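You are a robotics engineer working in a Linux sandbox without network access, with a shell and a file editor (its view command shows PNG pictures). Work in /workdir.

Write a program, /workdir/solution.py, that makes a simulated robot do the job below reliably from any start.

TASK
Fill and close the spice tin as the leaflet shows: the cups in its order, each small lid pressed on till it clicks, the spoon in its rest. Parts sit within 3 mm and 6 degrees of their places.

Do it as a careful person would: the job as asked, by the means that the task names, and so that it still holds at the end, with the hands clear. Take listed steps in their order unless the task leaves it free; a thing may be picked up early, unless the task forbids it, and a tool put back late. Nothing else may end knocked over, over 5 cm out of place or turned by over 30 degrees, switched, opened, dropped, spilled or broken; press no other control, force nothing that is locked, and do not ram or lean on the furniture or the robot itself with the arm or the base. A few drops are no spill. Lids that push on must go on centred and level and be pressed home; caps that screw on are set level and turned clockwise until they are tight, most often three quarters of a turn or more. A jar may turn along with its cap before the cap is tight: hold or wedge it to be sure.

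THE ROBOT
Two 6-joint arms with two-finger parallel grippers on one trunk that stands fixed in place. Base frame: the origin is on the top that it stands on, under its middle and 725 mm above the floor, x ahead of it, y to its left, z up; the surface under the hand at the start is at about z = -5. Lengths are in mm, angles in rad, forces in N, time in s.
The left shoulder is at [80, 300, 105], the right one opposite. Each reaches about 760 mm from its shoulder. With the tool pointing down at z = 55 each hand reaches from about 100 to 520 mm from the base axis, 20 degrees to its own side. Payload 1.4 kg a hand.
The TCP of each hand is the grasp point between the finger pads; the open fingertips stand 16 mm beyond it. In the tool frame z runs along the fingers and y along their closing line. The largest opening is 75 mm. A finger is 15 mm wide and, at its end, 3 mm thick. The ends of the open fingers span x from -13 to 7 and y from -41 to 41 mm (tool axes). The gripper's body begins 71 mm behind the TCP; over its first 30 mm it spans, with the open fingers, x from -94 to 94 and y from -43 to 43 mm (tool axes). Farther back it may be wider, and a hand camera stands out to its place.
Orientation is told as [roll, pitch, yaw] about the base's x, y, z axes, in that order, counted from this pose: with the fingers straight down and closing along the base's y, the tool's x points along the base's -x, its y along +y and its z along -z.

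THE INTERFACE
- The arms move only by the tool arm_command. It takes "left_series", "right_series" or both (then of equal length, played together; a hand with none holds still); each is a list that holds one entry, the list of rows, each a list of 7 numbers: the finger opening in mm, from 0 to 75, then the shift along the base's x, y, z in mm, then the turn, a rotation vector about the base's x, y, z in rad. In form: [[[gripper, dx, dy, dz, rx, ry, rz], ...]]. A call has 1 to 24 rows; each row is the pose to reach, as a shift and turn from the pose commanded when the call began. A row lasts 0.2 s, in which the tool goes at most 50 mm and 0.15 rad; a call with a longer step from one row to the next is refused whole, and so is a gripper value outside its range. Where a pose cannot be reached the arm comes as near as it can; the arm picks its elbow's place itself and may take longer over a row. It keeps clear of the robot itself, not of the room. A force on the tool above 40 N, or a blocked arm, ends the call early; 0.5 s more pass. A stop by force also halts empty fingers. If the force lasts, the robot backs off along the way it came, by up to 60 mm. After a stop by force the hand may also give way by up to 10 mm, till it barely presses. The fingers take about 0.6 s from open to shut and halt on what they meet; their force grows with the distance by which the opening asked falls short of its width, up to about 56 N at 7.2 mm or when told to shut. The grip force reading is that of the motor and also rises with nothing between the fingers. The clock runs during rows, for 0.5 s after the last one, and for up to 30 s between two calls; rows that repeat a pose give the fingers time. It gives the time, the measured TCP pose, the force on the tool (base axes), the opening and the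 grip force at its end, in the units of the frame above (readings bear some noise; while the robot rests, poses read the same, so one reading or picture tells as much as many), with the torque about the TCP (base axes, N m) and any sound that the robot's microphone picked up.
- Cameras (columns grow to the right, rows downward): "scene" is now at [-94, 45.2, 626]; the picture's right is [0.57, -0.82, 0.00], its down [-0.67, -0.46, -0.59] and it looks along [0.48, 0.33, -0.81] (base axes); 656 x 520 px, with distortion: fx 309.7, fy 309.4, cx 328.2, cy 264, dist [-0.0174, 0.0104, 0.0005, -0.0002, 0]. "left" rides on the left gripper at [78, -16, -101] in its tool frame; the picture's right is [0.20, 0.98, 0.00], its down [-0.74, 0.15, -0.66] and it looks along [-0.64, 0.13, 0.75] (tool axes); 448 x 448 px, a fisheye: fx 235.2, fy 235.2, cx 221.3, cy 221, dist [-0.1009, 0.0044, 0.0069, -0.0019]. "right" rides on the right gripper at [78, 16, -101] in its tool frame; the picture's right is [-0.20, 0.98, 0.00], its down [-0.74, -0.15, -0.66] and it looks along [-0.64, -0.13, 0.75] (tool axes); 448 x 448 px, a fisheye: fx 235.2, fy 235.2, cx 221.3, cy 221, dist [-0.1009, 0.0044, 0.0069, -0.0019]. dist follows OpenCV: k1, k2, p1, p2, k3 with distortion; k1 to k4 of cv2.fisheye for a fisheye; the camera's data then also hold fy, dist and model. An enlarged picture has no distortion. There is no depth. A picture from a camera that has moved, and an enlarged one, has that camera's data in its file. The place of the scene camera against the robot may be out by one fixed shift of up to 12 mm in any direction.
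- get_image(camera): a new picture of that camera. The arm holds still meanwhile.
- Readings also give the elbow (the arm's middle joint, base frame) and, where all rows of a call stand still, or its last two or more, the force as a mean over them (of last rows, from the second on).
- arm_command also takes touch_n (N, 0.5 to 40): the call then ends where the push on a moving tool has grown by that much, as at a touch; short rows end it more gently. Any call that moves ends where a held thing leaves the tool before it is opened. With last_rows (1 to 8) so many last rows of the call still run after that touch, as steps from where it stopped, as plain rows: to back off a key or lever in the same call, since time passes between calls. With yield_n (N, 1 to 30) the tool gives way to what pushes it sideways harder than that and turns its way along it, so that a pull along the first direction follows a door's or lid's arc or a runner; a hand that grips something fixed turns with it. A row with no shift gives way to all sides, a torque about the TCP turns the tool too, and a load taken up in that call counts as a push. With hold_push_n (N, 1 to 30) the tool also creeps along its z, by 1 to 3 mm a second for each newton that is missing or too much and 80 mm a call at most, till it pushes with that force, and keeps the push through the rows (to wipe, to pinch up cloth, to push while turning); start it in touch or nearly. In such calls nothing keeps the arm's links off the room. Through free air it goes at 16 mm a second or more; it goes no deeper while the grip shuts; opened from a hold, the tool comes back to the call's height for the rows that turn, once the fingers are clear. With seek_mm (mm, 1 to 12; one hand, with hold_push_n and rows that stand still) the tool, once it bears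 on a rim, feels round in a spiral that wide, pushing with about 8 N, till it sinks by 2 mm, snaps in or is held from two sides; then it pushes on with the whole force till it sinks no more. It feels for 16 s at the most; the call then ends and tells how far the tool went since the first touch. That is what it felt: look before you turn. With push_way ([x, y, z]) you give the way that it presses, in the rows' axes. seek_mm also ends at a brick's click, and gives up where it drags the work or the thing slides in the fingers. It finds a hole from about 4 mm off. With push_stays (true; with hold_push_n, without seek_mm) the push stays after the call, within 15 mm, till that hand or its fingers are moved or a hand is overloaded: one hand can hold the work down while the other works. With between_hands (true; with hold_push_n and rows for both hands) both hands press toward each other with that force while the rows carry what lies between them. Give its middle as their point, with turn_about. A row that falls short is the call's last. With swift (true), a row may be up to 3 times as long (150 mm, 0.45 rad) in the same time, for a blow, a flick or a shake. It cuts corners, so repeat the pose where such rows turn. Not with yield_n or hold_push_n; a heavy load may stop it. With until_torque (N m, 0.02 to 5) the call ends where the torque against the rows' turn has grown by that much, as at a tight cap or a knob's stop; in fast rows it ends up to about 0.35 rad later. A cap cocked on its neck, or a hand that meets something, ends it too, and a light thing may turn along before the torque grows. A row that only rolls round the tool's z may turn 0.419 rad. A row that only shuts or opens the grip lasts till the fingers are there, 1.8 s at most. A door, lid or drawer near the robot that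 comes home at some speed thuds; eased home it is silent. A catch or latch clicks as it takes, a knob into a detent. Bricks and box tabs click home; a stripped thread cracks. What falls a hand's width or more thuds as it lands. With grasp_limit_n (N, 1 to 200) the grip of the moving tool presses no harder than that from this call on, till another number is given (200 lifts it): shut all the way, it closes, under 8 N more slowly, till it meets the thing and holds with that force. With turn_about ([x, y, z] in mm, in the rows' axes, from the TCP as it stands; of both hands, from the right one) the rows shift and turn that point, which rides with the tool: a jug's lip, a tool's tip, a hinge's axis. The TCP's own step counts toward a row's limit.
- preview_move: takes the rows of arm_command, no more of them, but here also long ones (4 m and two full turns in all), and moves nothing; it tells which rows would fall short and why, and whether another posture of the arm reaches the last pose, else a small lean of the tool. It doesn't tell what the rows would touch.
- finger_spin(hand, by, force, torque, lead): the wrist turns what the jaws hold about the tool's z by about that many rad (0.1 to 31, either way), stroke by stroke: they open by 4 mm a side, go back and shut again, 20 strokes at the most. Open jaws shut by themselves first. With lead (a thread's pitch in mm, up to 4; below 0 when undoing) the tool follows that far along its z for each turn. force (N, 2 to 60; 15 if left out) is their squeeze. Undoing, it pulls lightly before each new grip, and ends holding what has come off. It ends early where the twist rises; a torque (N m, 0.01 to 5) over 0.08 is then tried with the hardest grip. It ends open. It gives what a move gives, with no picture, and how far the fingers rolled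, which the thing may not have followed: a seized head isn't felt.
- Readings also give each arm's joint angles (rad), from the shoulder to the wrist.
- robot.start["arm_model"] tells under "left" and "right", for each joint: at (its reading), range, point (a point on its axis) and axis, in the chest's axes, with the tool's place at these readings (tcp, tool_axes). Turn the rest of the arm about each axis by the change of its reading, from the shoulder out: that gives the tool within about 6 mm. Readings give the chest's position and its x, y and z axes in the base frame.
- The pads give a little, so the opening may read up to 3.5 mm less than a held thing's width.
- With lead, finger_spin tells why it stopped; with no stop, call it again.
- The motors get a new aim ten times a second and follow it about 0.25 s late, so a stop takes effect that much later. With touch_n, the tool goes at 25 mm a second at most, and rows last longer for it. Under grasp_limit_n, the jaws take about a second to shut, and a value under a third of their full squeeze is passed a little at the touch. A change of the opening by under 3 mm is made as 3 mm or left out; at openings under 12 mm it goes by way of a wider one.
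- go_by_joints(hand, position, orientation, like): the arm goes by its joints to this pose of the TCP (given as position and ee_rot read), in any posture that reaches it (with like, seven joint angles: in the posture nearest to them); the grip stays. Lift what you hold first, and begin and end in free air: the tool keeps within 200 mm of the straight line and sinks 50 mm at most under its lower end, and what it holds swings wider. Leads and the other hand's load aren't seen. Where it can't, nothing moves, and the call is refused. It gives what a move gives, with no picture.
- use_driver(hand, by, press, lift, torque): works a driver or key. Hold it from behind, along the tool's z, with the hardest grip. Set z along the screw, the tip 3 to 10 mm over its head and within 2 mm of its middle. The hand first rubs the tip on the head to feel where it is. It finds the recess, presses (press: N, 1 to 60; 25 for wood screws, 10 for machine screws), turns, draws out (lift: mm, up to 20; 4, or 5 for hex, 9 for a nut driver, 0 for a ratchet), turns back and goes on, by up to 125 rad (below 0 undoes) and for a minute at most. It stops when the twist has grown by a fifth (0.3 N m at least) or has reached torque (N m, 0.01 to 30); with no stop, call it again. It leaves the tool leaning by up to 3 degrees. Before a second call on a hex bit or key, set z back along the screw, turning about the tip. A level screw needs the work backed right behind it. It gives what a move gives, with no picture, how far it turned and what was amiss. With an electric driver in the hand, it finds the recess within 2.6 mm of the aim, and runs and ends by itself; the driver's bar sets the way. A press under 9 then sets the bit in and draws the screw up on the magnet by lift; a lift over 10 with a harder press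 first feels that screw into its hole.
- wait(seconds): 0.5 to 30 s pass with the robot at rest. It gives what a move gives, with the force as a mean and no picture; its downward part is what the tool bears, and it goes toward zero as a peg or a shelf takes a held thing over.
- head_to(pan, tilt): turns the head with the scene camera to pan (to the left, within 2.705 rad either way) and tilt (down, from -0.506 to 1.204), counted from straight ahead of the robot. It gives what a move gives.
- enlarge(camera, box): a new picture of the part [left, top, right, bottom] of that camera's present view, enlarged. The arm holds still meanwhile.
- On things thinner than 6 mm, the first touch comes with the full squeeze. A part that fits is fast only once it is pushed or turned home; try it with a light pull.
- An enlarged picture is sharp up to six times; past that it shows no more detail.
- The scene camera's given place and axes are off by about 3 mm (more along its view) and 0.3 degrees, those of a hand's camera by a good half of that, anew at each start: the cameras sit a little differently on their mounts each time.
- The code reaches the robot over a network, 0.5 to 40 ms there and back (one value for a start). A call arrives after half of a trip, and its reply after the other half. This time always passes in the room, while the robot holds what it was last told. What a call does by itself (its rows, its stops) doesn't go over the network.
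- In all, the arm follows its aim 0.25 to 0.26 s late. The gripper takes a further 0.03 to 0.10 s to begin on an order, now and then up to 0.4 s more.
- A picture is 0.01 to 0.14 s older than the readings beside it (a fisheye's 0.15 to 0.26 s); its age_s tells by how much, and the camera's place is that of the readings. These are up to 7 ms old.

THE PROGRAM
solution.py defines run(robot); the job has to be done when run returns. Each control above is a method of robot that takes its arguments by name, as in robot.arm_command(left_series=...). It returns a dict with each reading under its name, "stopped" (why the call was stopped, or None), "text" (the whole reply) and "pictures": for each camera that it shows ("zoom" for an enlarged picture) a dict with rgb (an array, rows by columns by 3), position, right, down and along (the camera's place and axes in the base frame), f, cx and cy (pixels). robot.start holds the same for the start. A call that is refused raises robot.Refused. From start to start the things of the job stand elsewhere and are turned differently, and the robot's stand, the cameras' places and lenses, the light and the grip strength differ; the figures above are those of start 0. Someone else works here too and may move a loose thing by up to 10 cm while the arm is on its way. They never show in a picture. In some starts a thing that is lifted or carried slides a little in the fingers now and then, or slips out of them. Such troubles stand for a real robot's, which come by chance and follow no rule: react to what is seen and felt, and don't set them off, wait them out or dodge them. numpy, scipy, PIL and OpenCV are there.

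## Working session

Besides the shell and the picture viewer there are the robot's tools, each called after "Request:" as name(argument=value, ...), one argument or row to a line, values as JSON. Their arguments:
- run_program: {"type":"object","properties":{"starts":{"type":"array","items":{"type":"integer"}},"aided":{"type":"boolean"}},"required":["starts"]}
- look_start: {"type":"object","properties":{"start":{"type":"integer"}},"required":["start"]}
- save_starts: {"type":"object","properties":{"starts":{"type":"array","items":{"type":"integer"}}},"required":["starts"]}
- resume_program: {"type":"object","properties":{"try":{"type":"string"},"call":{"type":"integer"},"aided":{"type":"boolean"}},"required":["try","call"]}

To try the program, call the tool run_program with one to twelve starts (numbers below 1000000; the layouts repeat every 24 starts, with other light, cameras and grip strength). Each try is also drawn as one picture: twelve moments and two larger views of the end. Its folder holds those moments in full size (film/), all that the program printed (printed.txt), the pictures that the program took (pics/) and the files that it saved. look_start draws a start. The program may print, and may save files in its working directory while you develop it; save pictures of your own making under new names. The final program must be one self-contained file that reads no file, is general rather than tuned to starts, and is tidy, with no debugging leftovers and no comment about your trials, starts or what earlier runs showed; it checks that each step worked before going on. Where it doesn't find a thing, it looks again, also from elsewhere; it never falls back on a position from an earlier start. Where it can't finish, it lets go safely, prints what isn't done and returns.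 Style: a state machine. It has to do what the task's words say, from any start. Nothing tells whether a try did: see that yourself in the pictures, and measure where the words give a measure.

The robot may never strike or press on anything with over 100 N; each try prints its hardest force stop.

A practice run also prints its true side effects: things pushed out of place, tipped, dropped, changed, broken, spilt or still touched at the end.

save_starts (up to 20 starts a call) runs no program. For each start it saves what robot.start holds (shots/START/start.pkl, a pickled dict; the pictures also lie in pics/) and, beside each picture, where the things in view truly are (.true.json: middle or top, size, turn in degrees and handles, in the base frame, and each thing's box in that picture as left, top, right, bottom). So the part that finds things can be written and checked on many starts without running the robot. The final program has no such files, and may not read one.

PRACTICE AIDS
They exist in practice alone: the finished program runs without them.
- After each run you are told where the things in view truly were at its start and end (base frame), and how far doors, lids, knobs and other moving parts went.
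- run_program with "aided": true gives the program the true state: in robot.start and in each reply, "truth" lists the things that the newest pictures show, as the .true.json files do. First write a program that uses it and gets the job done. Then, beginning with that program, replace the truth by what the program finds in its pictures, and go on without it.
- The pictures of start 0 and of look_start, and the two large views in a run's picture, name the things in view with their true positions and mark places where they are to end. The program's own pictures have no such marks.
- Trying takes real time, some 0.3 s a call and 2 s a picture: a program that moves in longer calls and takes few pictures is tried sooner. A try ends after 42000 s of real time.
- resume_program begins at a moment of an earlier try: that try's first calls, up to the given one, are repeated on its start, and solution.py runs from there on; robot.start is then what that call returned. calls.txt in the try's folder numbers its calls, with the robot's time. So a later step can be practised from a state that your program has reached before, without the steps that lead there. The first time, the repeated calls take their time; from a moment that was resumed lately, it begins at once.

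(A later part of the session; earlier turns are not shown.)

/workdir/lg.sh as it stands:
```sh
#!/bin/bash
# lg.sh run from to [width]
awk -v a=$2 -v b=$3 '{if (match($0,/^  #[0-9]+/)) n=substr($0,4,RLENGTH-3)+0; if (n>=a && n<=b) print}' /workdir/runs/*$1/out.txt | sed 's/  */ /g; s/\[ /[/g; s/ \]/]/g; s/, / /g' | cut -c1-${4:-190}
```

Request:
run_program(
  starts=[58,67,132,133,134,137,138,140,141,142,143,146],
)

```text
start 58: the program ran to its end; ended at 483 s after 274 calls; force stops 0; side effects: none; picture: runs/033_start58/film.png
truly, at the start (base frame, mm): round spice tin middle [-216.0, 551.0, 37.0], turned 94.0 degrees; salt cup middle [-98.0, 238.0, 22.0], turned 94.0 degrees; turmeric cup middle [-105.0, 322.0, 22.0], turned 94.0 degrees; chilli cup middle [-92.0, 155.0, 22.0], turned 94.0 degrees; mustard cup middle [-111.0, 406.0, 22.0], turned 94.0 degrees; fennel cup middle [-184.0, 232.0, 22.0], turned 94.0 degrees; cumin cup middle [-197.0, 399.0, 22.0], turned 94.0 degrees; rock salt cup middle [-191.0, 315.0, 22.0], turned 94.0 degrees; big tin lid middle [-346.0, 842.0, 22.0], turned 94.0 degrees; spice spoon middle [-195.0, 147.0, 11.0], turned -176.0 degrees; small cup lid middle [-131.0, 708.0, 16.0], turned 94.0 degrees; small cup lid middle [-201.0, 703.0, 16.0], turned 94.0 degrees; small cup lid middle [-138.0, 792.0, 16.0], turned 94.0 degrees; small cup lid middle [-207.0, 786.0, 16.0], turned 94.0 degrees; small cup lid middle [-144.0, 876.0, 16.0], turned 94.0 degrees; small cup lid middle [-214.0, 870.0, 16.0], turned 94.0 degrees
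truly, at the end (base frame, mm): round spice tin middle [-216.0, 551.0, 37.0], turned 94.0 degrees; salt cup middle [-217.0, 551.0, 26.0], turned -26.0 degrees; turmeric cup middle [-271.0, 577.0, 26.0], turned 130.0 degrees; chilli cup middle [-266.0, 518.0, 26.0], turned 59.0 degrees; mustard cup middle [-212.0, 492.0, 26.0], turned 120.0 degrees; fennel cup middle [-184.0, 232.0, 22.0], turned 94.0 degrees; cumin cup middle [45.0, 166.0, 13.0], turned 176.0 degrees; rock salt cup middle [-221.0, 612.0, 26.0], turned 74.0 degrees; big tin lid middle [-346.0, 842.0, 22.0], turned 94.0 degrees; spice spoon middle [-195.0, 147.0, 11.0], turned -176.0 degrees; small cup lid middle [-131.0, 708.0, 16.0], turned 94.0 degrees; small cup lid middle [-201.0, 703.0, 16.0], turned 94.0 degrees; small cup lid middle [-138.0, 792.0, 16.0], turned 94.0 degrees; small cup lid middle [-207.0, 786.0, 16.0], turned 94.0 degrees; small cup lid middle [-144.0, 876.0, 16.0], turned 94.0 degrees; small cup lid middle [-214.0, 870.0, 16.0], turned 94.0 degrees
undone ['cumin cup'] ['CARRY>REC@193', 'CARRY>REC@211', 'PUT_BACK>REC@212', 'CARRY>REC@228', 'PUT_BACK>REC@229', 'CARRY>REC@245', 'PUT_BACK>REC@246', 'PUT_BACK>REC@247', 'PUT_BACK>REC@248', 'PUT_BACK>REC@249', 'PUT_BACK>REC@250', 'PUT_BACK>REC@251', 'PUT_BACK>REC@252', 'PUT_BACK>REC@253', 'PUT_BACK>REC@254', 'PUT_BACK>REC@255', 'PUT_BACK>REC@256', 'PUT_BACK>REC@257', 'PUT_BACK>REC@258', 'PUT_BACK>REC@259', 'PUT_BACK>REC@260', 'PUT_BACK>REC@261', 'PUT_BACK>REC@262', 'PUT_BACK>REC@263', 'PUT_BACK>REC@264', 'PUT_BACK>REC@265', 'PUT_BACK>REC@266', 'PUT_BACK>REC@267', 'PUT_BACK>REC@268'] cpu 110

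start 67: the program ran to its end; ended at 743 s after 612 calls; force stops 0; side effects: none; picture: runs/033_start67/film.png
truly, at the start (base frame, mm): round spice tin middle [435.0, -285.0, 38.0], turned -53.0 degrees; salt cup middle [169.0, -82.0, 23.0], turned -53.0 degrees; turmeric cup middle [219.0, -150.0, 23.0], turned -53.0 degrees; chilli cup middle [119.0, -15.0, 23.0], turned -53.0 degrees; mustard cup middle [269.0, -217.0, 23.0], turned -53.0 degrees; fennel cup middle [238.0, -31.0, 23.0], turned -53.0 degrees; cumin cup middle [338.0, -166.0, 23.0], turned -53.0 degrees; rock salt cup middle [288.0, -98.0, 23.0], turned -53.0 degrees; big tin lid middle [699.0, -462.0, 23.0], turned -53.0 degrees; spice spoon middle [201.0, 47.0, 12.0], turned 37.0 degrees; small cup lid middle [446.0, -463.0, 17.0], turned -53.0 degrees; small cup lid middle [502.0, -421.0, 17.0], turned -53.0 degrees; small cup lid middle [496.0, -530.0, 17.0], turned -53.0 degrees; small cup lid middle [552.0, -489.0, 17.0], turned -53.0 degrees; small cup lid middle [546.0, -598.0, 17.0], turned -53.0 degrees; small cup lid middle [602.0, -556.0, 17.0], turned -53.0 degrees
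truly, at the end (base frame, mm): round spice tin middle [435.0, -285.0, 38.0], turned -53.0 degrees; big tin lid middle [436.0, -285.0, 81.0], turned -54.0 degrees; spice spoon middle [395.0, -317.0, 80.0], turned -53.0 degrees; spice tin leaflet middle [664.0, -90.0, 130.0], turned -54.0 degrees
undone [] ['GRASP>REC@471'] cpu 113

start 132: the program ran to its end; ended at 643 s after 524 calls; force stops 0; side effects: none; picture: runs/033_start132/film.png
truly, at the start (base frame, mm): round spice tin middle [274.0, 369.0, 33.0], turned -95.0 degrees; salt cup middle [209.0, 697.0, 18.0], turned -95.0 degrees; turmeric cup middle [202.0, 613.0, 18.0], turned -95.0 degrees; chilli cup middle [216.0, 780.0, 18.0], turned -95.0 degrees; mustard cup middle [194.0, 529.0, 18.0], turned -95.0 degrees; fennel cup middle [295.0, 689.0, 18.0], turned -95.0 degrees; cumin cup middle [280.0, 522.0, 18.0], turned -95.0 degrees; rock salt cup middle [287.0, 606.0, 18.0], turned -95.0 degrees; big tin lid middle [354.0, 61.0, 18.0], turned -95.0 degrees; spice spoon middle [319.0, 771.0, 7.0], turned -5.0 degrees; small cup lid middle [164.0, 228.0, 12.0], turned -95.0 degrees; small cup lid middle [234.0, 222.0, 12.0], turned -95.0 degrees; small cup lid middle [157.0, 144.0, 12.0], turned -95.0 degrees; small cup lid middle [227.0, 138.0, 12.0], turned -95.0 degrees; small cup lid middle [149.0, 61.0, 12.0], turned -95.0 degrees; small cup lid middle [219.0, 54.0, 12.0], turned -95.0 degrees
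truly, at the end (base frame, mm): round spice tin middle [274.0, 369.0, 33.0], turned -95.0 degrees; turmeric cup middle [324.0, 334.0, 22.0], turned 154.0 degrees; mustard cup middle [279.0, 429.0, 22.0], turned -46.0 degrees; fennel cup middle [224.0, 403.0, 22.0], turned 174.0 degrees; cumin cup middle [220.0, 343.0, 22.0], turned -141.0 degrees; rock salt cup middle [269.0, 310.0, 22.0], turned -147.0 degrees; big tin lid middle [275.0, 369.0, 76.0], turned -95.0 degrees; spice spoon middle [224.0, 373.0, 75.0], turned -95.0 degrees; small cup lid middle [275.0, 368.0, 45.0], turned -12.0 degrees; small cup lid middle [328.0, 395.0, 45.0], turned -32.0 degrees; orange t-shirt middle [281.0, -212.0, 24.0], its own corners (two of the hem, then the upper outer ends) [[202.0, -209.0, -6.0], [275.0, -207.0, -6.0], [321.0, -315.0, -7.0], [234.0, -130.0, -7.0]], the middle of its top edge [363.0, -242.0, -3.0], 21% lying open; green work board middle [309.0, 366.0, -3.0], turned -95.0 degrees; napkin middle [163.0, 989.0, -7.0], its own corners [[43.0, 1137.0, -7.0], [15.0, 879.0, -7.0], [276.0, 847.0, -7.0], [304.0, 1105.0, -6.0]], 100% lying open
undone [] [] cpu 112

start 133: the program ran to its end; ended at 641 s after 533 calls; force stops 0; side effects: none; picture: runs/033_start133/film.png
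truly, at the start (base frame, mm): round spice tin middle [311.0, 412.0, 37.0], turned -90.0 degrees; salt cup middle [219.0, 734.0, 22.0], turned -90.0 degrees; turmeric cup middle [219.0, 650.0, 22.0], turned -90.0 degrees; chilli cup middle [219.0, 818.0, 22.0], turned -90.0 degrees; mustard cup middle [218.0, 566.0, 22.0], turned -90.0 degrees; fennel cup middle [305.0, 733.0, 22.0], turned -90.0 degrees; cumin cup middle [304.0, 565.0, 22.0], turned -90.0 degrees; rock salt cup middle [305.0, 649.0, 22.0], turned -90.0 degrees; big tin lid middle [416.0, 112.0, 22.0], turned -90.0 degrees; spice spoon middle [322.0, 817.0, 11.0], turned 0.0 degrees; small cup lid middle [213.0, 263.0, 16.0], turned -90.0 degrees; small cup lid middle [283.0, 262.0, 16.0], turned -90.0 degrees; small cup lid middle [213.0, 179.0, 16.0], turned -90.0 degrees; small cup lid middle [283.0, 178.0, 16.0], turned -90.0 degrees; small cup lid middle [212.0, 95.0, 16.0], turned -90.0 degrees; small cup lid middle [282.0, 94.0, 16.0], turned -90.0 degrees
truly, at the end (base frame, mm): round spice tin middle [311.0, 412.0, 37.0], turned -90.0 degrees; mustard cup middle [311.0, 472.0, 26.0], turned -41.0 degrees; fennel cup middle [259.0, 442.0, 26.0], turned -179.0 degrees; cumin cup middle [259.0, 382.0, 26.0], turned -175.0 degrees; rock salt cup middle [310.0, 352.0, 26.0], turned 35.0 degrees; big tin lid middle [311.0, 413.0, 80.0], turned -90.0 degrees; spice spoon middle [260.0, 413.0, 79.0], turned -90.0 degrees; small cup lid middle [311.0, 472.0, 49.0], turned -110.0 degrees; small cup lid middle [311.0, 413.0, 49.0], turned -66.0 degrees; small cup lid middle [363.0, 442.0, 49.0], turned -34.0 degrees; small cup lid middle [310.0, 352.0, 49.0], turned -37.0 degrees; orange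 t-shirt middle [386.0, -189.0, 28.0], its own corners (two of the hem, then the upper outer ends) [[307.0, -195.0, -2.0], [379.0, -185.0, -3.0], [437.0, -287.0, -3.0], [330.0, -113.0, -3.0]], the middle of its top edge [470.0, -210.0, 1.0], 21% lying open; green work board middle [346.0, 412.0, 1.0], turned -90.0 degrees; napkin middle [139.0, 992.0, -3.0], its own corners [[4.0, 1127.0, -3.0], [3.0, 866.0, -3.0], [266.0, 863.0, -3.0], [266.0, 1123.0, -2.0]], 100% lying open
undone [] [] cpu 112

start 134: the program ran to its end; ended at 689 s after 534 calls; force stops 0; side effects: none; picture: runs/033_start134/film.png
truly, at the start (base frame, mm): round spice tin middle [308.0, 328.0, 35.0], turned -100.0 degrees; salt cup middle [269.0, 659.0, 20.0], turned -100.0 degrees; turmeric cup middle [255.0, 577.0, 20.0], turned -100.0 degrees; chilli cup middle [283.0, 742.0, 20.0], turned -100.0 degrees; mustard cup middle [241.0, 494.0, 20.0], turned -100.0 degrees; fennel cup middle [354.0, 645.0, 20.0], turned -100.0 degrees; cumin cup middle [326.0, 480.0, 20.0], turned -100.0 degrees; rock salt cup middle [340.0, 562.0, 20.0], turned -100.0 degrees; big tin lid middle [364.0, 14.0, 20.0], turned -100.0 degrees; spice spoon middle [385.0, 725.0, 9.0], turned -10.0 degrees; small cup lid middle [188.0, 196.0, 14.0], turned -100.0 degrees; small cup lid middle [257.0, 184.0, 14.0], turned -100.0 degrees; small cup lid middle [174.0, 113.0, 14.0], turned -100.0 degrees; small cup lid middle [243.0, 101.0, 14.0], turned -100.0 degrees; small cup lid middle [160.0, 30.0, 14.0], turned -100.0 degrees; small cup lid middle [229.0, 18.0, 14.0], turned -100.0 degrees
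truly, at the end (base frame, mm): round spice tin middle [308.0, 328.0, 35.0], turned -100.0 degrees; salt cup middle [308.0, 328.0, 24.0], turned -165.0 degrees; turmeric cup middle [354.0, 289.0, 24.0], turned 158.0 degrees; chilli cup middle [364.0, 347.0, 24.0], turned -156.0 degrees; mustard cup middle [318.0, 387.0, 24.0], turned -51.0 degrees; fennel cup middle [263.0, 366.0, 24.0], turned 171.0 degrees; cumin cup middle [252.0, 306.0, 24.0], turned -130.0 degrees; rock salt cup middle [299.0, 269.0, 24.0], turned -132.0 degrees; big tin lid middle [308.0, 328.0, 78.0], turned -100.0 degrees; spice spoon middle [259.0, 337.0, 77.0], turned -100.0 degrees; small cup lid middle [308.0, 328.0, 47.0], turned -21.0 degrees; small cup lid middle [364.0, 347.0, 47.0], turned -41.0 degrees; orange t-shirt middle [272.0, -260.0, 26.0], its own corners (two of the hem, then the upper outer ends) [[193.0, -251.0, -5.0], [266.0, -255.0, -5.0], [304.0, -366.0, -5.0], [231.0, -175.0, -5.0]], the middle of its top edge [351.0, -297.0, -1.0], 21% lying open; green work board middle [342.0, 322.0, -1.0], turned -100.0 degrees; napkin middle [247.0, 946.0, -5.0], its own corners [[139.0, 1103.0, -5.0], [90.0, 848.0, -5.0], [348.0, 795.0, -5.0], [396.0, 1051.0, -4.0]], 100% lying open
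undone [] ['GRASP>REC@126', 'CARRY>REC@225'] cpu 132

start 137: the program ran to its end; ended at 626 s after 478 calls; force stops 0; side effects: none; picture: runs/033_start137/film.png
truly, at the start (base frame, mm): round spice tin middle [306.0, 336.0, 38.0], turned -102.0 degrees; salt cup middle [281.0, 669.0, 23.0], turned -102.0 degrees; turmeric cup middle [264.0, 586.0, 23.0], turned -102.0 degrees; chilli cup middle [298.0, 751.0, 23.0], turned -102.0 degrees; mustard cup middle [246.0, 504.0, 23.0], turned -102.0 degrees; fennel cup middle [365.0, 651.0, 23.0], turned -102.0 degrees; cumin cup middle [331.0, 487.0, 23.0], turned -102.0 degrees; rock salt cup middle [348.0, 569.0, 23.0], turned -102.0 degrees; big tin lid middle [350.0, 20.0, 23.0], turned -102.0 degrees; spice spoon middle [399.0, 730.0, 12.0], turned -12.0 degrees; small cup lid middle [181.0, 208.0, 17.0], turned -102.0 degrees; small cup lid middle [249.0, 194.0, 17.0], turned -102.0 degrees; small cup lid middle [164.0, 126.0, 17.0], turned -102.0 degrees; small cup lid middle [232.0, 112.0, 17.0], turned -102.0 degrees; small cup lid middle [147.0, 44.0, 17.0], turned -102.0 degrees; small cup lid middle [215.0, 30.0, 17.0], turned -102.0 degrees
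truly, at the end (base frame, mm): round spice tin middle [307.0, 336.0, 38.0], turned -102.0 degrees; salt cup middle [307.0, 335.0, 27.0], turned -161.0 degrees; turmeric cup middle [351.0, 295.0, 27.0], turned 153.0 degrees; chilli cup middle [363.0, 354.0, 27.0], turned -162.0 degrees; mustard cup middle [319.0, 394.0, 27.0], turned -51.0 degrees; fennel cup middle [262.0, 375.0, 27.0], turned 169.0 degrees; rock salt cup middle [294.0, 277.0, 27.0], turned -172.0 degrees; big tin lid middle [307.0, 336.0, 81.0], turned -101.0 degrees; spice spoon middle [256.0, 347.0, 80.0], turned -102.0 degrees; small cup lid middle [319.0, 394.0, 50.0], turned -110.0 degrees; small cup lid middle [307.0, 335.0, 50.0], turned -16.0 degrees; orange t-shirt middle [240.0, -259.0, 29.0], its own corners (two of the hem, then the upper outer ends) [[162.0, -248.0, -1.0], [234.0, -254.0, -2.0], [268.0, -365.0, -2.0], [202.0, -173.0, -2.0]], the middle of its top edge [318.0, -298.0, 2.0], 21% lying open; green work board middle [341.0, 328.0, 2.0], turned -102.0 degrees; napkin middle [254.0, 947.0, -2.0], its own corners [[151.0, 1108.0, -2.0], [94.0, 854.0, -2.0], [351.0, 794.0, -2.0], [407.0, 1048.0, -1.0]], 100% lying open
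undone [] ['APPROACH>SEE@147'] cpu 117

start 138: the program ran to its end; ended at 601 s after 471 calls; force stops 0; side effects: none; picture: runs/033_start138/film.png
truly, at the start (base frame, mm): round spice tin middle [307.0, 374.0, 40.0], turned -98.0 degrees; salt cup middle [261.0, 705.0, 25.0], turned -98.0 degrees; turmeric cup middle [249.0, 622.0, 25.0], turned -98.0 degrees; chilli cup middle [273.0, 789.0, 25.0], turned -98.0 degrees; mustard cup middle [237.0, 539.0, 25.0], turned -98.0 degrees; fennel cup middle [346.0, 693.0, 25.0], turned -98.0 degrees; cumin cup middle [322.0, 527.0, 25.0], turned -98.0 degrees; rock salt cup middle [334.0, 610.0, 25.0], turned -98.0 degrees; big tin lid middle [369.0, 62.0, 24.0], turned -98.0 degrees; spice spoon middle [375.0, 774.0, 13.0], turned -8.0 degrees; small cup lid middle [189.0, 240.0, 18.0], turned -98.0 degrees; small cup lid middle [258.0, 230.0, 18.0], turned -98.0 degrees; small cup lid middle [177.0, 157.0, 18.0], turned -98.0 degrees; small cup lid middle [246.0, 147.0, 18.0], turned -98.0 degrees; small cup lid middle [165.0, 74.0, 18.0], turned -98.0 degrees; small cup lid middle [234.0, 64.0, 18.0], turned -98.0 degrees
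truly, at the end (base frame, mm): round spice tin middle [307.0, 374.0, 40.0], turned -98.0 degrees; turmeric cup middle [353.0, 337.0, 29.0], turned 151.0 degrees; mustard cup middle [315.0, 434.0, 29.0], turned -49.0 degrees; fennel cup middle [260.0, 413.0, 29.0], turned 173.0 degrees; cumin cup middle [251.0, 352.0, 29.0], turned -157.0 degrees; rock salt cup middle [299.0, 315.0, 29.0], turned 22.0 degrees; big tin lid middle [307.0, 375.0, 82.0], turned -99.0 degrees; spice spoon middle [256.0, 383.0, 81.0], turned -98.0 degrees; small cup lid middle [307.0, 374.0, 51.0], turned -73.0 degrees; small cup lid middle [363.0, 397.0, 51.0], turned -43.0 degrees; small cup lid middle [299.0, 315.0, 51.0], turned -44.0 degrees; orange t-shirt middle [281.0, -226.0, 31.0], its own corners (two of the hem, then the upper outer ends) [[202.0, -220.0, 0.0], [274.0, -221.0, 0.0], [315.0, -331.0, 0.0], [238.0, -143.0, 0.0]], the middle of its top edge [361.0, -261.0, 4.0], 21% lying open; green work board middle [341.0, 369.0, 3.0], turned -98.0 degrees; napkin middle [222.0, 979.0, -1.0], its own corners [[109.0, 1133.0, -1.0], [68.0, 876.0, -1.0], [327.0, 831.0, -1.0], [368.0, 1088.0, 0.0]], 100% lying open
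undone [] [] cpu 108

start 140: the program ran to its end; ended at 645 s after 505 calls; force stops 0; side effects: none; picture: runs/033_start140/film.png
truly, at the start (base frame, mm): round spice tin middle [313.0, 345.0, 34.0], turned -101.0 degrees; salt cup middle [283.0, 678.0, 19.0], turned -101.0 degrees; turmeric cup middle [267.0, 595.0, 19.0], turned -101.0 degrees; chilli cup middle [299.0, 760.0, 19.0], turned -101.0 degrees; mustard cup middle [251.0, 513.0, 19.0], turned -101.0 degrees; fennel cup middle [368.0, 661.0, 19.0], turned -101.0 degrees; cumin cup middle [336.0, 496.0, 19.0], turned -101.0 degrees; rock salt cup middle [352.0, 579.0, 19.0], turned -101.0 degrees; big tin lid middle [361.0, 30.0, 19.0], turned -101.0 degrees; spice spoon middle [400.0, 740.0, 8.0], turned -11.0 degrees; small cup lid middle [190.0, 216.0, 13.0], turned -101.0 degrees; small cup lid middle [258.0, 203.0, 13.0], turned -101.0 degrees; small cup lid middle [173.0, 134.0, 13.0], turned -101.0 degrees; small cup lid middle [242.0, 120.0, 13.0], turned -101.0 degrees; small cup lid middle [157.0, 51.0, 13.0], turned -101.0 degrees; small cup lid middle [226.0, 38.0, 13.0], turned -101.0 degrees
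truly, at the end (base frame, mm): round spice tin middle [313.0, 345.0, 34.0], turned -101.0 degrees; salt cup middle [314.0, 345.0, 23.0], turned -161.0 degrees; turmeric cup middle [358.0, 304.0, 23.0], turned 151.0 degrees; chilli cup middle [371.0, 363.0, 23.0], turned -162.0 degrees; mustard cup middle [325.0, 404.0, 23.0], turned -51.0 degrees; fennel cup middle [268.0, 384.0, 23.0], turned 168.0 degrees; cumin cup middle [257.0, 325.0, 23.0], turned -143.0 degrees; rock salt cup middle [302.0, 286.0, 23.0], turned -148.0 degrees; big tin lid middle [314.0, 346.0, 77.0], turned -102.0 degrees; spice spoon middle [263.0, 357.0, 76.0], turned -101.0 degrees; small cup lid middle [314.0, 345.0, 46.0], turned -82.0 degrees; small cup lid middle [371.0, 363.0, 46.0], turned -42.0 degrees; orange t-shirt middle [270.0, -248.0, 25.0], its own corners (two of the hem, then the upper outer ends) [[192.0, -239.0, -6.0], [264.0, -243.0, -6.0], [301.0, -354.0, -6.0], [230.0, -163.0, -6.0]], the middle of its top edge [348.0, -285.0, -2.0], 21% lying open; green work board middle [348.0, 338.0, -2.0], turned -101.0 degrees; napkin middle [255.0, 958.0, -6.0], its own corners [[148.0, 1116.0, -6.0], [98.0, 861.0, -6.0], [355.0, 807.0, -6.0], [405.0, 1062.0, -5.0]], 100% lying open
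undone [] [] cpu 113

start 141: the program ran to its end; ended at 651 s after 538 calls; force stops 0; side effects: none; picture: runs/033_start141/film.png
truly, at the start (base frame, mm): round spice tin middle [322.0, 334.0, 32.0], turned -101.0 degrees; salt cup middle [295.0, 667.0, 17.0], turned -101.0 degrees; turmeric cup middle [278.0, 585.0, 17.0], turned -101.0 degrees; chilli cup middle [311.0, 749.0, 17.0], turned -101.0 degrees; mustard cup middle [261.0, 502.0, 17.0], turned -101.0 degrees; fennel cup middle [379.0, 650.0, 17.0], turned -101.0 degrees; cumin cup middle [346.0, 485.0, 17.0], turned -101.0 degrees; rock salt cup middle [362.0, 568.0, 17.0], turned -101.0 degrees; big tin lid middle [368.0, 19.0, 17.0], turned -101.0 degrees; small cup lid middle [198.0, 206.0, 11.0], turned -101.0 degrees; small cup lid middle [266.0, 192.0, 11.0], turned -101.0 degrees; small cup lid middle [181.0, 124.0, 11.0], turned -101.0 degrees; small cup lid middle [250.0, 110.0, 11.0], turned -101.0 degrees; small cup lid middle [165.0, 41.0, 11.0], turned -101.0 degrees; small cup lid middle [233.0, 28.0, 11.0], turned -101.0 degrees; small cup lid middle [148.0, -41.0, 11.0], turned -101.0 degrees
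truly, at the end (base frame, mm): round spice tin middle [322.0, 334.0, 32.0], turned -101.0 degrees; salt cup middle [322.0, 334.0, 21.0], turned -161.0 degrees; turmeric cup middle [367.0, 294.0, 21.0], turned 154.0 degrees; chilli cup middle [379.0, 353.0, 21.0], turned -161.0 degrees; mustard cup middle [334.0, 393.0, 21.0], turned -51.0 degrees; fennel cup middle [278.0, 374.0, 21.0], turned 169.0 degrees; cumin cup middle [266.0, 316.0, 21.0], turned 172.0 degrees; rock salt cup middle [310.0, 275.0, 21.0], turned -163.0 degrees; big tin lid middle [322.0, 335.0, 75.0], turned -101.0 degrees; spice spoon middle [271.0, 346.0, 74.0], turned -101.0 degrees; small cup lid middle [334.0, 393.0, 44.0], turned -116.0 degrees; small cup lid middle [322.0, 334.0, 44.0], turned -16.0 degrees; small cup lid middle [367.0, 294.0, 44.0], turned -81.0 degrees; small cup lid middle [379.0, 353.0, 44.0], turned -41.0 degrees; orange t-shirt middle [260.0, -261.0, 23.0], its own corners (two of the hem, then the upper outer ends) [[181.0, -250.0, -7.0], [254.0, -256.0, -7.0], [289.0, -367.0, -8.0], [221.0, -175.0, -8.0]], the middle of its top edge [337.0, -300.0, -4.0], 21% lying open; green work board middle [357.0, 327.0, -4.0], turned -101.0 degrees
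undone [] ['CHOOSE>SUR@169'] cpu 118

start 142: the program ran to its end; ended at 632 s after 520 calls; force stops 0; side effects: none; picture: runs/033_start142/film.png
truly, at the start (base frame, mm): round spice tin middle [255.0, 390.0, 41.0], turned -92.0 degrees; salt cup middle [170.0, 714.0, 26.0], turned -92.0 degrees; turmeric cup middle [168.0, 630.0, 26.0], turned -92.0 degrees; chilli cup middle [172.0, 798.0, 26.0], turned -92.0 degrees; mustard cup middle [166.0, 546.0, 26.0], turned -92.0 degrees; fennel cup middle [256.0, 711.0, 26.0], turned -92.0 degrees; cumin cup middle [252.0, 543.0, 26.0], turned -92.0 degrees; rock salt cup middle [254.0, 627.0, 26.0], turned -92.0 degrees; big tin lid middle [353.0, 87.0, 25.0], turned -92.0 degrees; spice spoon middle [275.0, 795.0, 14.0], turned -2.0 degrees; small cup lid middle [154.0, 243.0, 19.0], turned -92.0 degrees; small cup lid middle [223.0, 241.0, 19.0], turned -92.0 degrees; small cup lid middle [151.0, 159.0, 19.0], turned -92.0 degrees; small cup lid middle [221.0, 157.0, 19.0], turned -92.0 degrees; small cup lid middle [149.0, 75.0, 19.0], turned -92.0 degrees; small cup lid middle [219.0, 73.0, 19.0], turned -92.0 degrees
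truly, at the end (base frame, mm): round spice tin middle [254.0, 390.0, 41.0], turned -92.0 degrees; cumin cup middle [202.0, 362.0, 30.0], turned -147.0 degrees; rock salt cup middle [253.0, 331.0, 30.0], turned -128.0 degrees; big tin lid middle [255.0, 391.0, 83.0], turned -92.0 degrees; spice spoon middle [203.0, 392.0, 82.0], turned -92.0 degrees; small cup lid middle [254.0, 391.0, 52.0], turned 3.0 degrees; small cup lid middle [308.0, 419.0, 52.0], turned -33.0 degrees; orange t-shirt middle [295.0, -207.0, 32.0], its own corners (two of the hem, then the upper outer ends) [[215.0, -209.0, 1.0], [288.0, -202.0, 1.0], [341.0, -306.0, 1.0], [242.0, -128.0, 1.0]], the middle of its top edge [378.0, -231.0, 5.0], 21% lying open; green work board middle [290.0, 389.0, 4.0], turned -92.0 degrees; napkin middle [95.0, 983.0, 0.0], its own corners [[-35.0, 1123.0, 0.0], [-46.0, 863.0, 0.0], [217.0, 849.0, 0.0], [227.0, 1109.0, 1.0]], 100% lying open
undone [] [] cpu 116

start 143: the program ran to its end; ended at 658 s after 508 calls; force stops 0; side effects: none; picture: runs/033_start143/film.png
truly, at the start (base frame, mm): round spice tin middle [261.0, 377.0, 33.0], turned -93.0 degrees; salt cup middle [184.0, 702.0, 18.0], turned -93.0 degrees; turmeric cup middle [180.0, 618.0, 18.0], turned -93.0 degrees; chilli cup middle [188.0, 786.0, 18.0], turned -93.0 degrees; mustard cup middle [176.0, 535.0, 18.0], turned -93.0 degrees; fennel cup middle [270.0, 698.0, 18.0], turned -93.0 degrees; cumin cup middle [262.0, 530.0, 18.0], turned -93.0 degrees; rock salt cup middle [266.0, 614.0, 18.0], turned -93.0 degrees; big tin lid middle [353.0, 72.0, 17.0], turned -93.0 degrees; spice spoon middle [291.0, 781.0, 6.0], turned -3.0 degrees; small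 cup lid middle [157.0, 232.0, 11.0], turned -93.0 degrees; small cup lid middle [227.0, 229.0, 11.0], turned -93.0 degrees; small cup lid middle [153.0, 148.0, 11.0], turned -93.0 degrees; small cup lid middle [223.0, 145.0, 11.0], turned -93.0 degrees; small cup lid middle [149.0, 64.0, 11.0], turned -93.0 degrees; small cup lid middle [219.0, 61.0, 11.0], turned -93.0 degrees
truly, at the end (base frame, mm): round spice tin middle [261.0, 377.0, 33.0], turned -93.0 degrees; fennel cup middle [212.0, 410.0, 22.0], turned 171.0 degrees; cumin cup middle [208.0, 350.0, 22.0], turned -139.0 degrees; rock salt cup middle [258.0, 318.0, 22.0], turned -148.0 degrees; big tin lid middle [262.0, 377.0, 75.0], turned -93.0 degrees; spice spoon middle [210.0, 381.0, 74.0], turned -94.0 degrees; small cup lid middle [261.0, 377.0, 44.0], turned -4.0 degrees; orange t-shirt middle [288.0, -221.0, 23.0], its own corners (two of the hem, then the upper outer ends) [[209.0, -221.0, -7.0], [281.0, -216.0, -7.0], [332.0, -321.0, -7.0], [237.0, -141.0, -7.0]], the middle of its top edge [371.0, -247.0, -4.0], 21% lying open; green work board middle [296.0, 375.0, -4.0], turned -93.0 degrees; napkin middle [115.0, 974.0, -8.0], its own corners [[-12.0, 1116.0, -8.0], [-28.0, 857.0, -8.0], [234.0, 837.0, -8.0], [250.0, 1096.0, -7.0]], 100% lying open
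undone [] ['CARRY>REC@66', 'APPROACH>SEE@72'] cpu 120

start 146: the program ran to its end; ended at 661 s after 524 calls; force stops 0; side effects: none; picture: runs/033_start146/film.png
truly, at the start (base frame, mm): round spice tin middle [314.0, 297.0, 40.0], turned -103.0 degrees; salt cup middle [294.0, 631.0, 25.0], turned -103.0 degrees; turmeric cup middle [275.0, 549.0, 25.0], turned -103.0 degrees; chilli cup middle [312.0, 713.0, 25.0], turned -103.0 degrees; mustard cup middle [257.0, 467.0, 25.0], turned -103.0 degrees; fennel cup middle [378.0, 612.0, 25.0], turned -103.0 degrees; cumin cup middle [341.0, 448.0, 25.0], turned -103.0 degrees; rock salt cup middle [359.0, 530.0, 25.0], turned -103.0 degrees; big tin lid middle [352.0, -19.0, 25.0], turned -103.0 degrees; spice spoon middle [413.0, 690.0, 14.0], turned -13.0 degrees; small cup lid middle [186.0, 172.0, 19.0], turned -103.0 degrees; small cup lid middle [254.0, 157.0, 19.0], turned -103.0 degrees; small cup lid middle [167.0, 90.0, 19.0], turned -103.0 degrees; small cup lid middle [236.0, 75.0, 19.0], turned -103.0 degrees; small cup lid middle [149.0, 8.0, 19.0], turned -103.0 degrees; small cup lid middle [217.0, -7.0, 19.0], turned -103.0 degrees
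truly, at the end (base frame, mm): round spice tin middle [314.0, 297.0, 40.0], turned -103.0 degrees; salt cup middle [315.0, 297.0, 29.0], turned -167.0 degrees; turmeric cup middle [359.0, 257.0, 29.0], turned 163.0 degrees; chilli cup middle [370.0, 316.0, 29.0], turned -161.0 degrees; mustard cup middle [326.0, 356.0, 29.0], turned -52.0 degrees; fennel cup middle [270.0, 338.0, 29.0], turned 168.0 degrees; cumin cup middle [256.0, 279.0, 29.0], turned -137.0 degrees; rock salt cup middle [301.0, 238.0, 29.0], turned -122.0 degrees; big tin lid middle [315.0, 297.0, 83.0], turned -102.0 degrees; spice spoon middle [264.0, 309.0, 82.0], turned -102.0 degrees; small cup lid middle [326.0, 356.0, 52.0], turned -91.0 degrees; small cup lid middle [315.0, 297.0, 52.0], turned -27.0 degrees; small cup lid middle [370.0, 316.0, 52.0], turned -46.0 degrees; orange t-shirt middle [243.0, -277.0, 31.0], its own corners (two of the hem, then the upper outer ends) [[165.0, -263.0, 0.0], [238.0, -272.0, 0.0], [268.0, -384.0, 0.0], [208.0, -190.0, 0.0]], the middle of its top edge [320.0, -319.0, 4.0], 21% lying open; green work board middle [348.0, 289.0, 4.0], turned -103.0 degrees; napkin middle [294.0, 928.0, 0.0], its own corners [[196.0, 1092.0, 0.0], [132.0, 840.0, 0.0], [386.0, 772.0, 0.0], [450.0, 1024.0, 1.0]], 100% lying open
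undone [] ['CARRY>REC@120'] cpu 124
```

```bash
cd /workdir; python3 dev/ev.py 033 | cut -c1-170 | grep -v "^ check\|^ slide" | uniq -s 10 ; ./lg.sh 033_start58 180 216 220
```

```text
== 033_start132 The tin is filled and closed.
 snap [11, 16, 18, 12, 12, 10, 17] maxF {'SET_D': '17@478', 'PRESS': '19@326'} miss 0
== 033_start133 The tin is filled and closed.
 snap [14, 10, 8, 12, 11, 16, 13] maxF {'SET_D': '15@475', 'PRESS': '16@416'} miss 0
== 033_start134 The tin is filled and closed.
 snap [18, 10, 8, 11, 19, 13, 11] maxF {'SET_D': '15@490', 'PRESS': '19@404'} miss 0
   @126 GRASP, turmeric cup: a move ended early: stopped in row 5 (left hand): the held thing left the tool; the comma
   @225 CARRY, fennel cup: a move ended early: stopped in row 5 (left hand): the held thing left the tool; the command
== 033_start137 The tin is filled and closed.
 snap [9, 14, 11, 14, 18, 16, 13] maxF {'PRESS': '18@350'} miss 1
   @393 slid CARRY lid of the fennel cup [-0.6  0.   0.1 -0.2 -1.5  0. ]
== 033_start138 The tin is filled and closed.
 snap [11, 10, 14, 13, 14, 12, 11] maxF {'PRESS': '14@337'} miss 0
== 033_start140 The tin is filled and closed.
 snap [11, 11, 8, 20, 16, 16, 12] maxF {'SET_D': '14@455', 'PRESS': '20@333'} miss 0
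== 033_start141 The tin is filled and closed.
 snap [19, 12, 13, 12, 16, 10, 18] maxF {'SET_D': '12@486', 'PRESS': '19@259'} miss 1
== 033_start142 The tin is filled and closed.
 snap [16, 14, 16, 10, 13, 9, 14] maxF {'SET_D': '15@476', 'PRESS': '16@324'} miss 0
== 033_start143 The tin is filled and closed.
 snap [14, 10, 13, 14, 10, 15, 15] maxF {'SET_D': '13@456', 'PRESS': '15@422'} miss 2
   @66 CARRY, mustard cup: a move ended early: stopped in row 5 (left hand): the held thing left the tool; the comman
   @107 slid CARRY chilli cup [-1.2 -0.2 -4.1  0.2  1.5 -0.1]
   @177 slid CARRY cumin cup [-0.6  0.  -1.5 -0.2 -1.4  0. ]
== 033_start146 The tin is filled and closed.
 snap [12, 14, 16, 10, 17, 11, 17] maxF {'PRESS': '17@447'} miss 3
   @120 CARRY, turmeric cup: a move ended early: stopped in row 9 (left hand): the held thing left the tool; the comma
== 033_start58 Not done: cumin cup, fennel cup, lid of the salt cup, lid of
 snap [] maxF {} miss 1
   @193 CARRY, cumin cup: the arm does not get there
   @212 PUT_BACK, cumin cup: the arm does not get there
   @228 CARRY, cumin cup: the arm does not get there
   @229 PUT_BACK, cumin cup: the arm does not get there
   @245 CARRY, cumin cup: the arm does not get there
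   @246 PUT_BACK, cumin cup: the arm does not get there
   @271 heard: thud']
== 033_start67 The tin is filled and closed.
 snap [11, 13, 13, 13, 14, 10, 16] maxF {'SET_D': '16@607', 'PRESS': '16@519'} miss 0
   @471 GRASP, lid of the fennel cup: the arm does not get there
 #180 t329 2r g62 [0. 0. 0. 0. 0. 0.] p [-293.8 191.6 59.3] F [0.0 0.2 1.5] o 62.1 
 #181 t331 9r g62 [1.1 0.1 48.6 -0. 0.1 0.] p [-293.1 191.4 106.6] F [-0.2 0.6 -1.5] o 62.1 
SEEK cumin cup cpu72
 #182 L c5:98 S:98 c1:86 hand[-32.6 0.4 -33.7 -0.1 0.2 -0.2]
 #183 S S:92 hand[-32.6 0.4 -33.7 -0.1 0.2 -0.2]
CHOOSE cpu72
APPROACH cumin cup cpu72
 #184 t344 17r g75 [-16.9 -0.4 -13. 18.8 -42. 46.9] p [-308.1 191.6 94.3] F [0.1 -0.7 1.0] o 75.0 
 #185 L c1:89 c5:88 S:94 hand[0.8 -2. -36. -0.1 0.7 0.3]
 plan lean 0 tip [1.4 0. 24.] open 75.0 yaw -136 skew 0
GRASP cumin cup cpu80
 #186 t345 5r g75 [-3.2 0.5 -32.1 0.6 -0.4 0.3] p [-312.5 192.0 63.0] F [-0.4 -0.4 1.0] o 75.0 
 #187 L c1:94 c5:96 S:94 hand[-1.2 1.2 -4.7 0. -0.1 -0.1]
 #188 t346 3r g75 [1.5 -0. -4.2 -0.1 0.1 -0.1] p [-311.1 191.8 58.0] F [-0.8 0.9 1.3] o 75.0 
 #189 L c1:92 c5:96 S:94 hand[-0. 0.2 0.4 -0.1 -0.2 -0.1]
 #190 t349 5r g0 [0. 0. 0. 0. 0. 0.] p [-310.9 192.6 57.4] F [0.4 -0.3 -0.7] o 56.6 
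 #191 t350 5r g0 [0.4 0.1 12. -0. 0. 0.] p [-311.2 193.0 68.2] F [0.4 0.0 -2.2] o 56.6 
 #192 L c5:95 S:94 c1:90 seat[-116.4 -392.4 6.8 0.1 -0.3 65.4] hand[0.5 0.5 1.1 0.1 0.1 0.]
CARRY cumin cup cpu80
 #193 t354 22r g0 [466.1 -106.4 59.7 1.8 0.5 111.6] p [-62.9 148.9 132.7] F [1.4 1.6 -2.2] o 56.6 
CARRY cumin cup: the arm does not get there
 aim cost 3.6 yaw -166 slide 7 gap 4.5 own 232 margin 0.14
RECOVER cumin cup cpu81
PUT_BACK cumin cup cpu81
 #194 t358 19r g0 [-248. 44.3 -65.7 -0.7 0.3 -40.2] p [-311.8 193.9 66.2] F [0.4 0.2 -0.3] o 56.6 ['the left forearm leant on something up to 6 N']
 #195 t360 5r g0 [0.6 -0.8 -9.2 -0.2 -0.1 -0.1] p [-311.2 193.0 57.8] F [-0.3 0.7 -0.1] o 56.6 
 #196 t361 2r g62 [0. 0. 0. 0. 0. 0.] p [-310.8 192.9 57.5] F [1.2 1.4 -0.4] o 61.6 
 #197 t363 9r g62 [1.5 0.3 48. -0. 0. 0.] p [-309.6 193.5 103.9] F [-0.7 0.2 -1.1] o 61.6 
SEEK cumin cup cpu81
 #198 L c5:86 S:94 c1:84 hand[0.9 0.7 -45.1 -0.5 -0.1 0.]
 #199 S c1:96 c5:97 S:92 hand[1. 0.6 -45.3 -0.3 -0.1 0.1]
CHOOSE cpu81
APPROACH cumin cup cpu81
 #200 t374 8r g75 [-0.5 -0.9 -9.2 0.1 0.2 0.1] p [-310.6 192.3 96.6] F [-0.2 -0.1 1.3] o 74.7 
 #201 L c1:87 c5:85 S:94 hand[-0.2 0.3 -38.1 -0.1 0.3 0.]
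 plan lean 0 tip [1.4 0. 24.] open 75.0 yaw -136 skew 0
GRASP cumin cup cpu89
 #202 t375 5r g75 [-0.9 -0.2 -34.2 0.3 -0.2 0.] p [-311.4 190.5 62.0] F [-0.8 -1.0 0.3] o 74.7 
 #203 L c1:92 c5:97 S:94 hand[-0.8 -0.5 -3.8 0.1 -0.3 -0.1]
 #204 t377 3r g75 [0.1 0.9 -3.3 -0.3 0.2 -0.1] p [-310.9 192.5 57.4] F [1.8 -0.5 -0.7] o 74.7 
 #205 L c1:89 c5:97 S:94 hand[0.1 -0.8 1.2 0. 0.1 -0.]
 #206 t378 3r g75 [-0.6 0.5 1.7 0. -0.1 -0.] p [-312.2 192.7 59.4] F [2.6 1.7 -1.2] o 74.7 
 #207 L c1:91 c5:97 S:93 hand[-0.6 -0. -0.4 0.1 0.2 -0.]
 #208 t381 4r g0 [0. 0. 0. 0. 0. 0.] p [-312.4 192.6 59.4] F [0.3 -0.9 -0.4] o 56.4 
 #209 t382 5r g0 [0.4 0.1 12. -0. 0. 0.] p [-312.3 193.9 69.3] F [-1.1 -0.3 -0.7] o 56.4 
 #210 L c5:94 S:95 c1:89 seat[-115.7 -391.5 5.5 0.2 -0.3 30.4] hand[-0.7 0.4 -0.7 0.2 0.4 -0.]
CARRY cumin cup cpu90
 #211 t385 22r g0 [467.4 -109.1 60.7 1.8 0.6 111.8] p [-63.4 149.1 133.6] F [-0.3 0.1 -0.6] o 56.4 
CARRY cumin cup: the arm does not get there
 aim cost 2.9 yaw -166 slide 4 gap 3.2 own 233 margin 0.14
RECOVER cumin cup cpu90
PUT_BACK cumin cup cpu90
 #212 t387 19r g0 [-248.8 43.3 -64.5 -1. 0.3 -40.8] p [-63.8 148.1 155.8] F [0.1 0.8 -1.3] o 56.4 
PUT_BACK cumin cup: the arm does not get there
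RECOVER cumin cup cpu90
PUT_BACK cumin cup cpu90
 #213 t391 17r g0 [-248.4 44.3 -86.7 -0.9 0.3 -40.4] p [-311.2 193.8 70.5] F [-0.5 0.3 0.1] o 56.4 
 #214 t392 5r g0 [-1.3 -1.6 -11.5 -0. 0.1 -0.1] p [-311.9 192.0 59.8] F [0.1 -0.5 0.4] o 56.4 
 #215 t393 2r g62 [0. 0. 0. 0. 0. 0.] p [-311.9 192.2 59.3] F [-0.4 0.1 -0.4] o 62.5 
 #216 t396 9r g62 [1.5 0.3 48. -0. 0. 0.] p [-312.0 191.8 106.0] F [0.4 -0.4 -0.9] o 62.5 
SEEK cumin cup cpu90
```

```bash
cd /workdir; for n in 193 194 211 212 246; do awk -v n="#$n " 'index($0,n)==1{f=1;next} /^#/{f=0} f' runs/033_start58/texts.txt | grep -v "^right\|^chest\|^head\|^$\|moment\|grip_force\|opening" | cut -c1-260; echo; done; ./lg.sh 033_start58 168 180 200; ./lg.sh 033_start67 462 485 200;  awk -v n="#471 " 'index($0,n)==1{f=1;next} /^#/{f=0} f' runs/033_start67/texts.txt | grep -v "^left\|^chest\|^head\|^$\|moment\|grip_force\|opening" | cut -c1-260; grep -l "leant" runs/03*/out.txt; grep -h "leant" runs/03*/out.txt | cut -c1-200 | head -20
```

```text
time_s: 353.9
left_position: [-62.9, 148.9, 132.7]
left_ee_rot: [-0.052, -0.051, -1.63]
left_ft_force: [1.4, 1.6, -2.2]
left_joint angles: [2.126, -0.218, 0.0, 1.981, 1.307, 1.548, 0.496]
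left_elbow: [78.9, 331.0, 362.9]
left hand out of reach, approached as far as the arm can: row 13 (row 13: the arm would meet the robot's body; short by 15.0 mm and 0.087 rad)
left joints allow a turn about the tool's z of: [2.793, -1.571]

time_s: 358.2
left_position: [-311.8, 193.9, 66.2]
left_ee_rot: [-0.057, -0.063, -2.33]
left_ft_force: [0.4, 0.2, -0.3]
left_mean force: [-0.44, -0.35, 0.45]
left_joint angles: [2.801, 0.534, 0.0, 1.372, 1.154, 1.548, 0.471]
left_elbow: [-84.9, 249.0, 331.9]
left joints allow a turn about the tool's z of: [2.618, -1.571]
the left forearm leant on something, up to 6 N

time_s: 385.4
left_position: [-63.4, 149.1, 133.6]
left_ee_rot: [-0.059, -0.052, -1.618]
left_ft_force: [-0.3, 0.1, -0.6]
left_joint angles: [2.124, -0.222, 0.0, 1.981, 1.307, 1.545, 0.504]
left_elbow: [80.1, 331.9, 362.9]
left hand out of reach, approached as far as the arm can: row 13 (row 13: the arm would meet the robot's body; short by 12.0 mm and 0.07 rad)
left joints allow a turn about the tool's z of: [2.793, -1.571]

time_s: 386.8
left_position: [-63.8, 148.1, 155.8]
left_ee_rot: [-0.059, -0.054, -1.625]
left_ft_force: [0.1, 0.8, -1.3]
left_joint angles: [2.124, -0.209, 0.0, 1.883, 1.391, 1.545, 0.501]
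left_elbow: [78.0, 329.8, 363.0]
left hand out of reach, approached as far as the arm can: row 4 (row 4: the arm would meet the robot's body; short by 18.0 mm and 0.052 rad)
left joints allow a turn about the tool's z of: [2.793, -1.571]

time_s: 449.8
left_position: [-61.1, 148.5, 151.9]
left_ee_rot: [-0.061, -0.054, -1.611]
left_ft_force: [0.1, 0.1, -1.0]
left_joint angles: [2.112, -0.22, 0.0, 1.908, 1.379, 1.543, 0.501]
left_elbow: [79.1, 331.9, 362.8]
left hand out of reach, approached as far as the arm can: row 4 (row 4: the arm would meet the robot's body; short by 20.0 mm and 0.07 rad)
left joints allow a turn about the tool's z of: [2.793, -1.571]

 #168 L T:92 c1:94 c5:93 c6:88 hand[-27.2 -0.1 -27.9 0.5 0.4 0.1]
 plan lean 44 tip [-1.4 -0. 22.1] open 62 yaw -171 skew 0
 stopover [-285.5 197.4 0. 0. 0. -176.]
GRASP cumin cup cpu71
 #169 t307 5r g62 [-1. 0.7 -35.5 -0.2 -0.5 0.4] p [-207.6 414.9 58.4] F [-0.2 0.1 0.9] o 61.8 
 #170 L c1:94 hand[-1.4 -0.1 -2.6 -0.2 0.1 0.2]
 #171 t308 3r g62 [-0.9 -0.1 -2.3 0.3 -0.1 0.] p [-208.7 414.7 56.3] F [0.1 -0.1 1.0] o 61.8 
 #172 L c1:90 hand[-0.4 0.1 -0.6 0. 0.1 -0.2]
 #173 t310 4r g0 [0. 0. 0. 0. 0. 0.] p [-208.9 415.4 56.2] F [-0.9 0.4 0.3] o 57.4 
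 #174 t311 5r g0 [0.3 -0.1 12.2 0. 0. 0.] p [-208.0 414.4 66.6] F [0.4 0.0 -1.6] o 57.4 
 #175 L T:96 c1:95 seat[-31.3 -186.7 6.1 0. -0. 80.6] hand[0. 0.7 -0.6 0. -0.1 -0.]
PUT_BACK cumin cup cpu72
 #176 t316 22r g0 [434.9 140.4 90.9 -1.3 2.3 -117.9] p [224.1 551.3 156.6] F [-2.2 -1.6 -2.1] o 57.4 
 #177 t321 22r g0 [-142.2 -488.3 -0.3 1.2 -0.3 -162.9] p [82.5 69.8 156.2] F [-0.1 0.0 0.1] o 57.4 
 #178 t326 22r g0 [-376.3 126.4 -88.5 -1.7 -0.7 -94.3] p [-290.4 195.5 70.0] F [1.0 -0.9 -0.1] o 57.2 
 #179 t328 5r g0 [-1.1 -1.9 -11.7 0. 0.6 -0.1] p [-293.7 191.5 59.4] F [0.0 0.8 2.4] o 57.2 
 #180 t329 2r g62 [0. 0. 0. 0. 0. 0.] p [-293.8 191.6 59.3] F [0.0 0.2 1.5] o 62.1 
 #462 R l6:94 hand[3.5 -0.4 -0.5 -0.3 -0.1 -0.3]
 #463 t579 3r g40 [0.9 0.2 1.8 -0. -0.1 0.4] p [586.0 -677.9 47.6] F [-1.4 1.1 1.3] o 39.8 
 #464 R l6:91 hand[1.3 -0.2 -3.2 -0. 0. 0.1]
 #465 t580 3r g40 [0.9 -0.2 -1.7 0.1 -0. -0.] p [586.6 -678.0 45.0] F [-1.5 1.5 0.3] o 39.8 
 #466 R l6:94 hand[2.8 -0.1 -1. 0. -0.1 0.1]
 #467 t582 3r g40 [0.4 0.1 0.9 -0. -0.1 -0.1] p [587.0 -677.5 46.3] F [-0.5 0.7 1.6] o 39.8 
 #468 R l6:90 hand[2. -0.2 -2.2 0. 0. 0.1]
 #469 t583 3r g40 [0.6 0. -0.5 0.1 -0. -0.1] p [586.7 -678.3 44.6] F [2.7 -1.2 0.8] o 39.8 
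 #470 R l6:90 hand[3.7 -0.1 -0.7 0.2 -0.1 -0.2]
 #471 t584 3r g40 [0.6 -0. 1.7 -0.3 0. 0.] p [586.8 -678.1 44.2] F [1.1 -1.2 0.7] o 39.8 
GRASP lid of the fennel cup: the arm does not get there
RECOVER lid of the fennel cup cpu98
 #472 t585 2r g44 [0. -0. 0. -0. 0. -0.] p [587.1 -677.6 44.2] F [1.3 -1.5 0.7] o 44.0 
 #473 t586 4r g44 [0. -0. 0. -0. -0. 0.] p [587.1 -677.6 44.2] F [2.9 -1.6 0.7] o 44.0 
SEEK lid of the fennel cup cpu98
 #474 R 
 #474 search 0.7s l6[603.6 675.9 0.7 -38.]
 #475 S T:93 l5:99 B:93 hand[3.4 0.2 -0.5 0.1 -0.3 -0.]
CHOOSE cpu99
APPROACH lid of the fennel cup cpu99
 #476 t591 13r g40 [-9.2 10.4 37.9 -1.9 -4.3 -20.] p [577.1 -666.9 82.0] F [1.6 -1.1 0.8] o 39.8 
 #477 R l6:83 hand[-20.9 -8. -34.8 -1.3 -0.6 -1.7]
 plan lean 44 tip [3.6 -0. 12.6] open 40 yaw 52 skew 0
 stopover [342.4 98.2 0. 0. 0. -36.]
GRASP lid of the fennel cup cpu100
 #478 t593 6r g40 [10.8 -1.6 -35.3 -0.7 -0.1 2.] p [587.2 -669.4 47.0] F [-4.1 1.9 -0.4] o 39.8 
 #479 R l6:83 hand[-2.8 -1.9 -3.3 -0.5 -0.1 -1.]
 #480 t594 3r g40 [1.5 1. -3.7 -0.3 0.3 1.] p [589.3 -668.0 43.2] F [-2.5 2.3 -0.3] o 39.8 
 #481 R l6:83 hand[-0.8 -0.2 0.4 0.1 0.1 -0.1]
 #482 t596 3r g40 [-0.6 0.9 0.2 0. 0.2 -0.] p [589.3 -667.4 42.6] F [4.4 -2.9 0.6] o 39.8 
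 #483 R l6:82 hand[0.2 0. 0.8 0.2 0.2 0.]
 #484 t598 3r g0 [0. -0. 0. -0. 0. -0.] p [589.7 -667.1 42.6] F [1.8 -0.7 0.4] o 12.1 
 #485 t599 5r g0 [-3.9 2.8 11.9 0. 0. 0.] p [584.3 -663.5 53.3] F [4.7 -3.2 -0.7] o 12.1 
time_s: 583.8
right_position: [586.8, -678.1, 44.2]
right_ee_rot: [-0.065, -0.754, -0.498]
right_ft_force: [1.1, -1.2, 0.7]
right_joint angles: [-0.621, 1.248, 0.0, 0.321, 0.817, 1.55, -0.091]
right_elbow: [279.9, -457.1, 189.0]
right hand out of reach, approached as far as the arm can: row 1 (row 1: the arm is stretched; short by 4.0 mm and 0.0 rad)
right joints allow a turn about the tool's z of: [2.094, -1.92]
runs/033_start58/out.txt
  #194 t358 19r g0 [-248.    44.3  -65.7   -0.7    0.3  -40.2] p [-311.8, 193.9, 66.2] F [0.4, 0.2, -0.3] o 56.6 ['the left forearm leant on something, up to 6 N']
```

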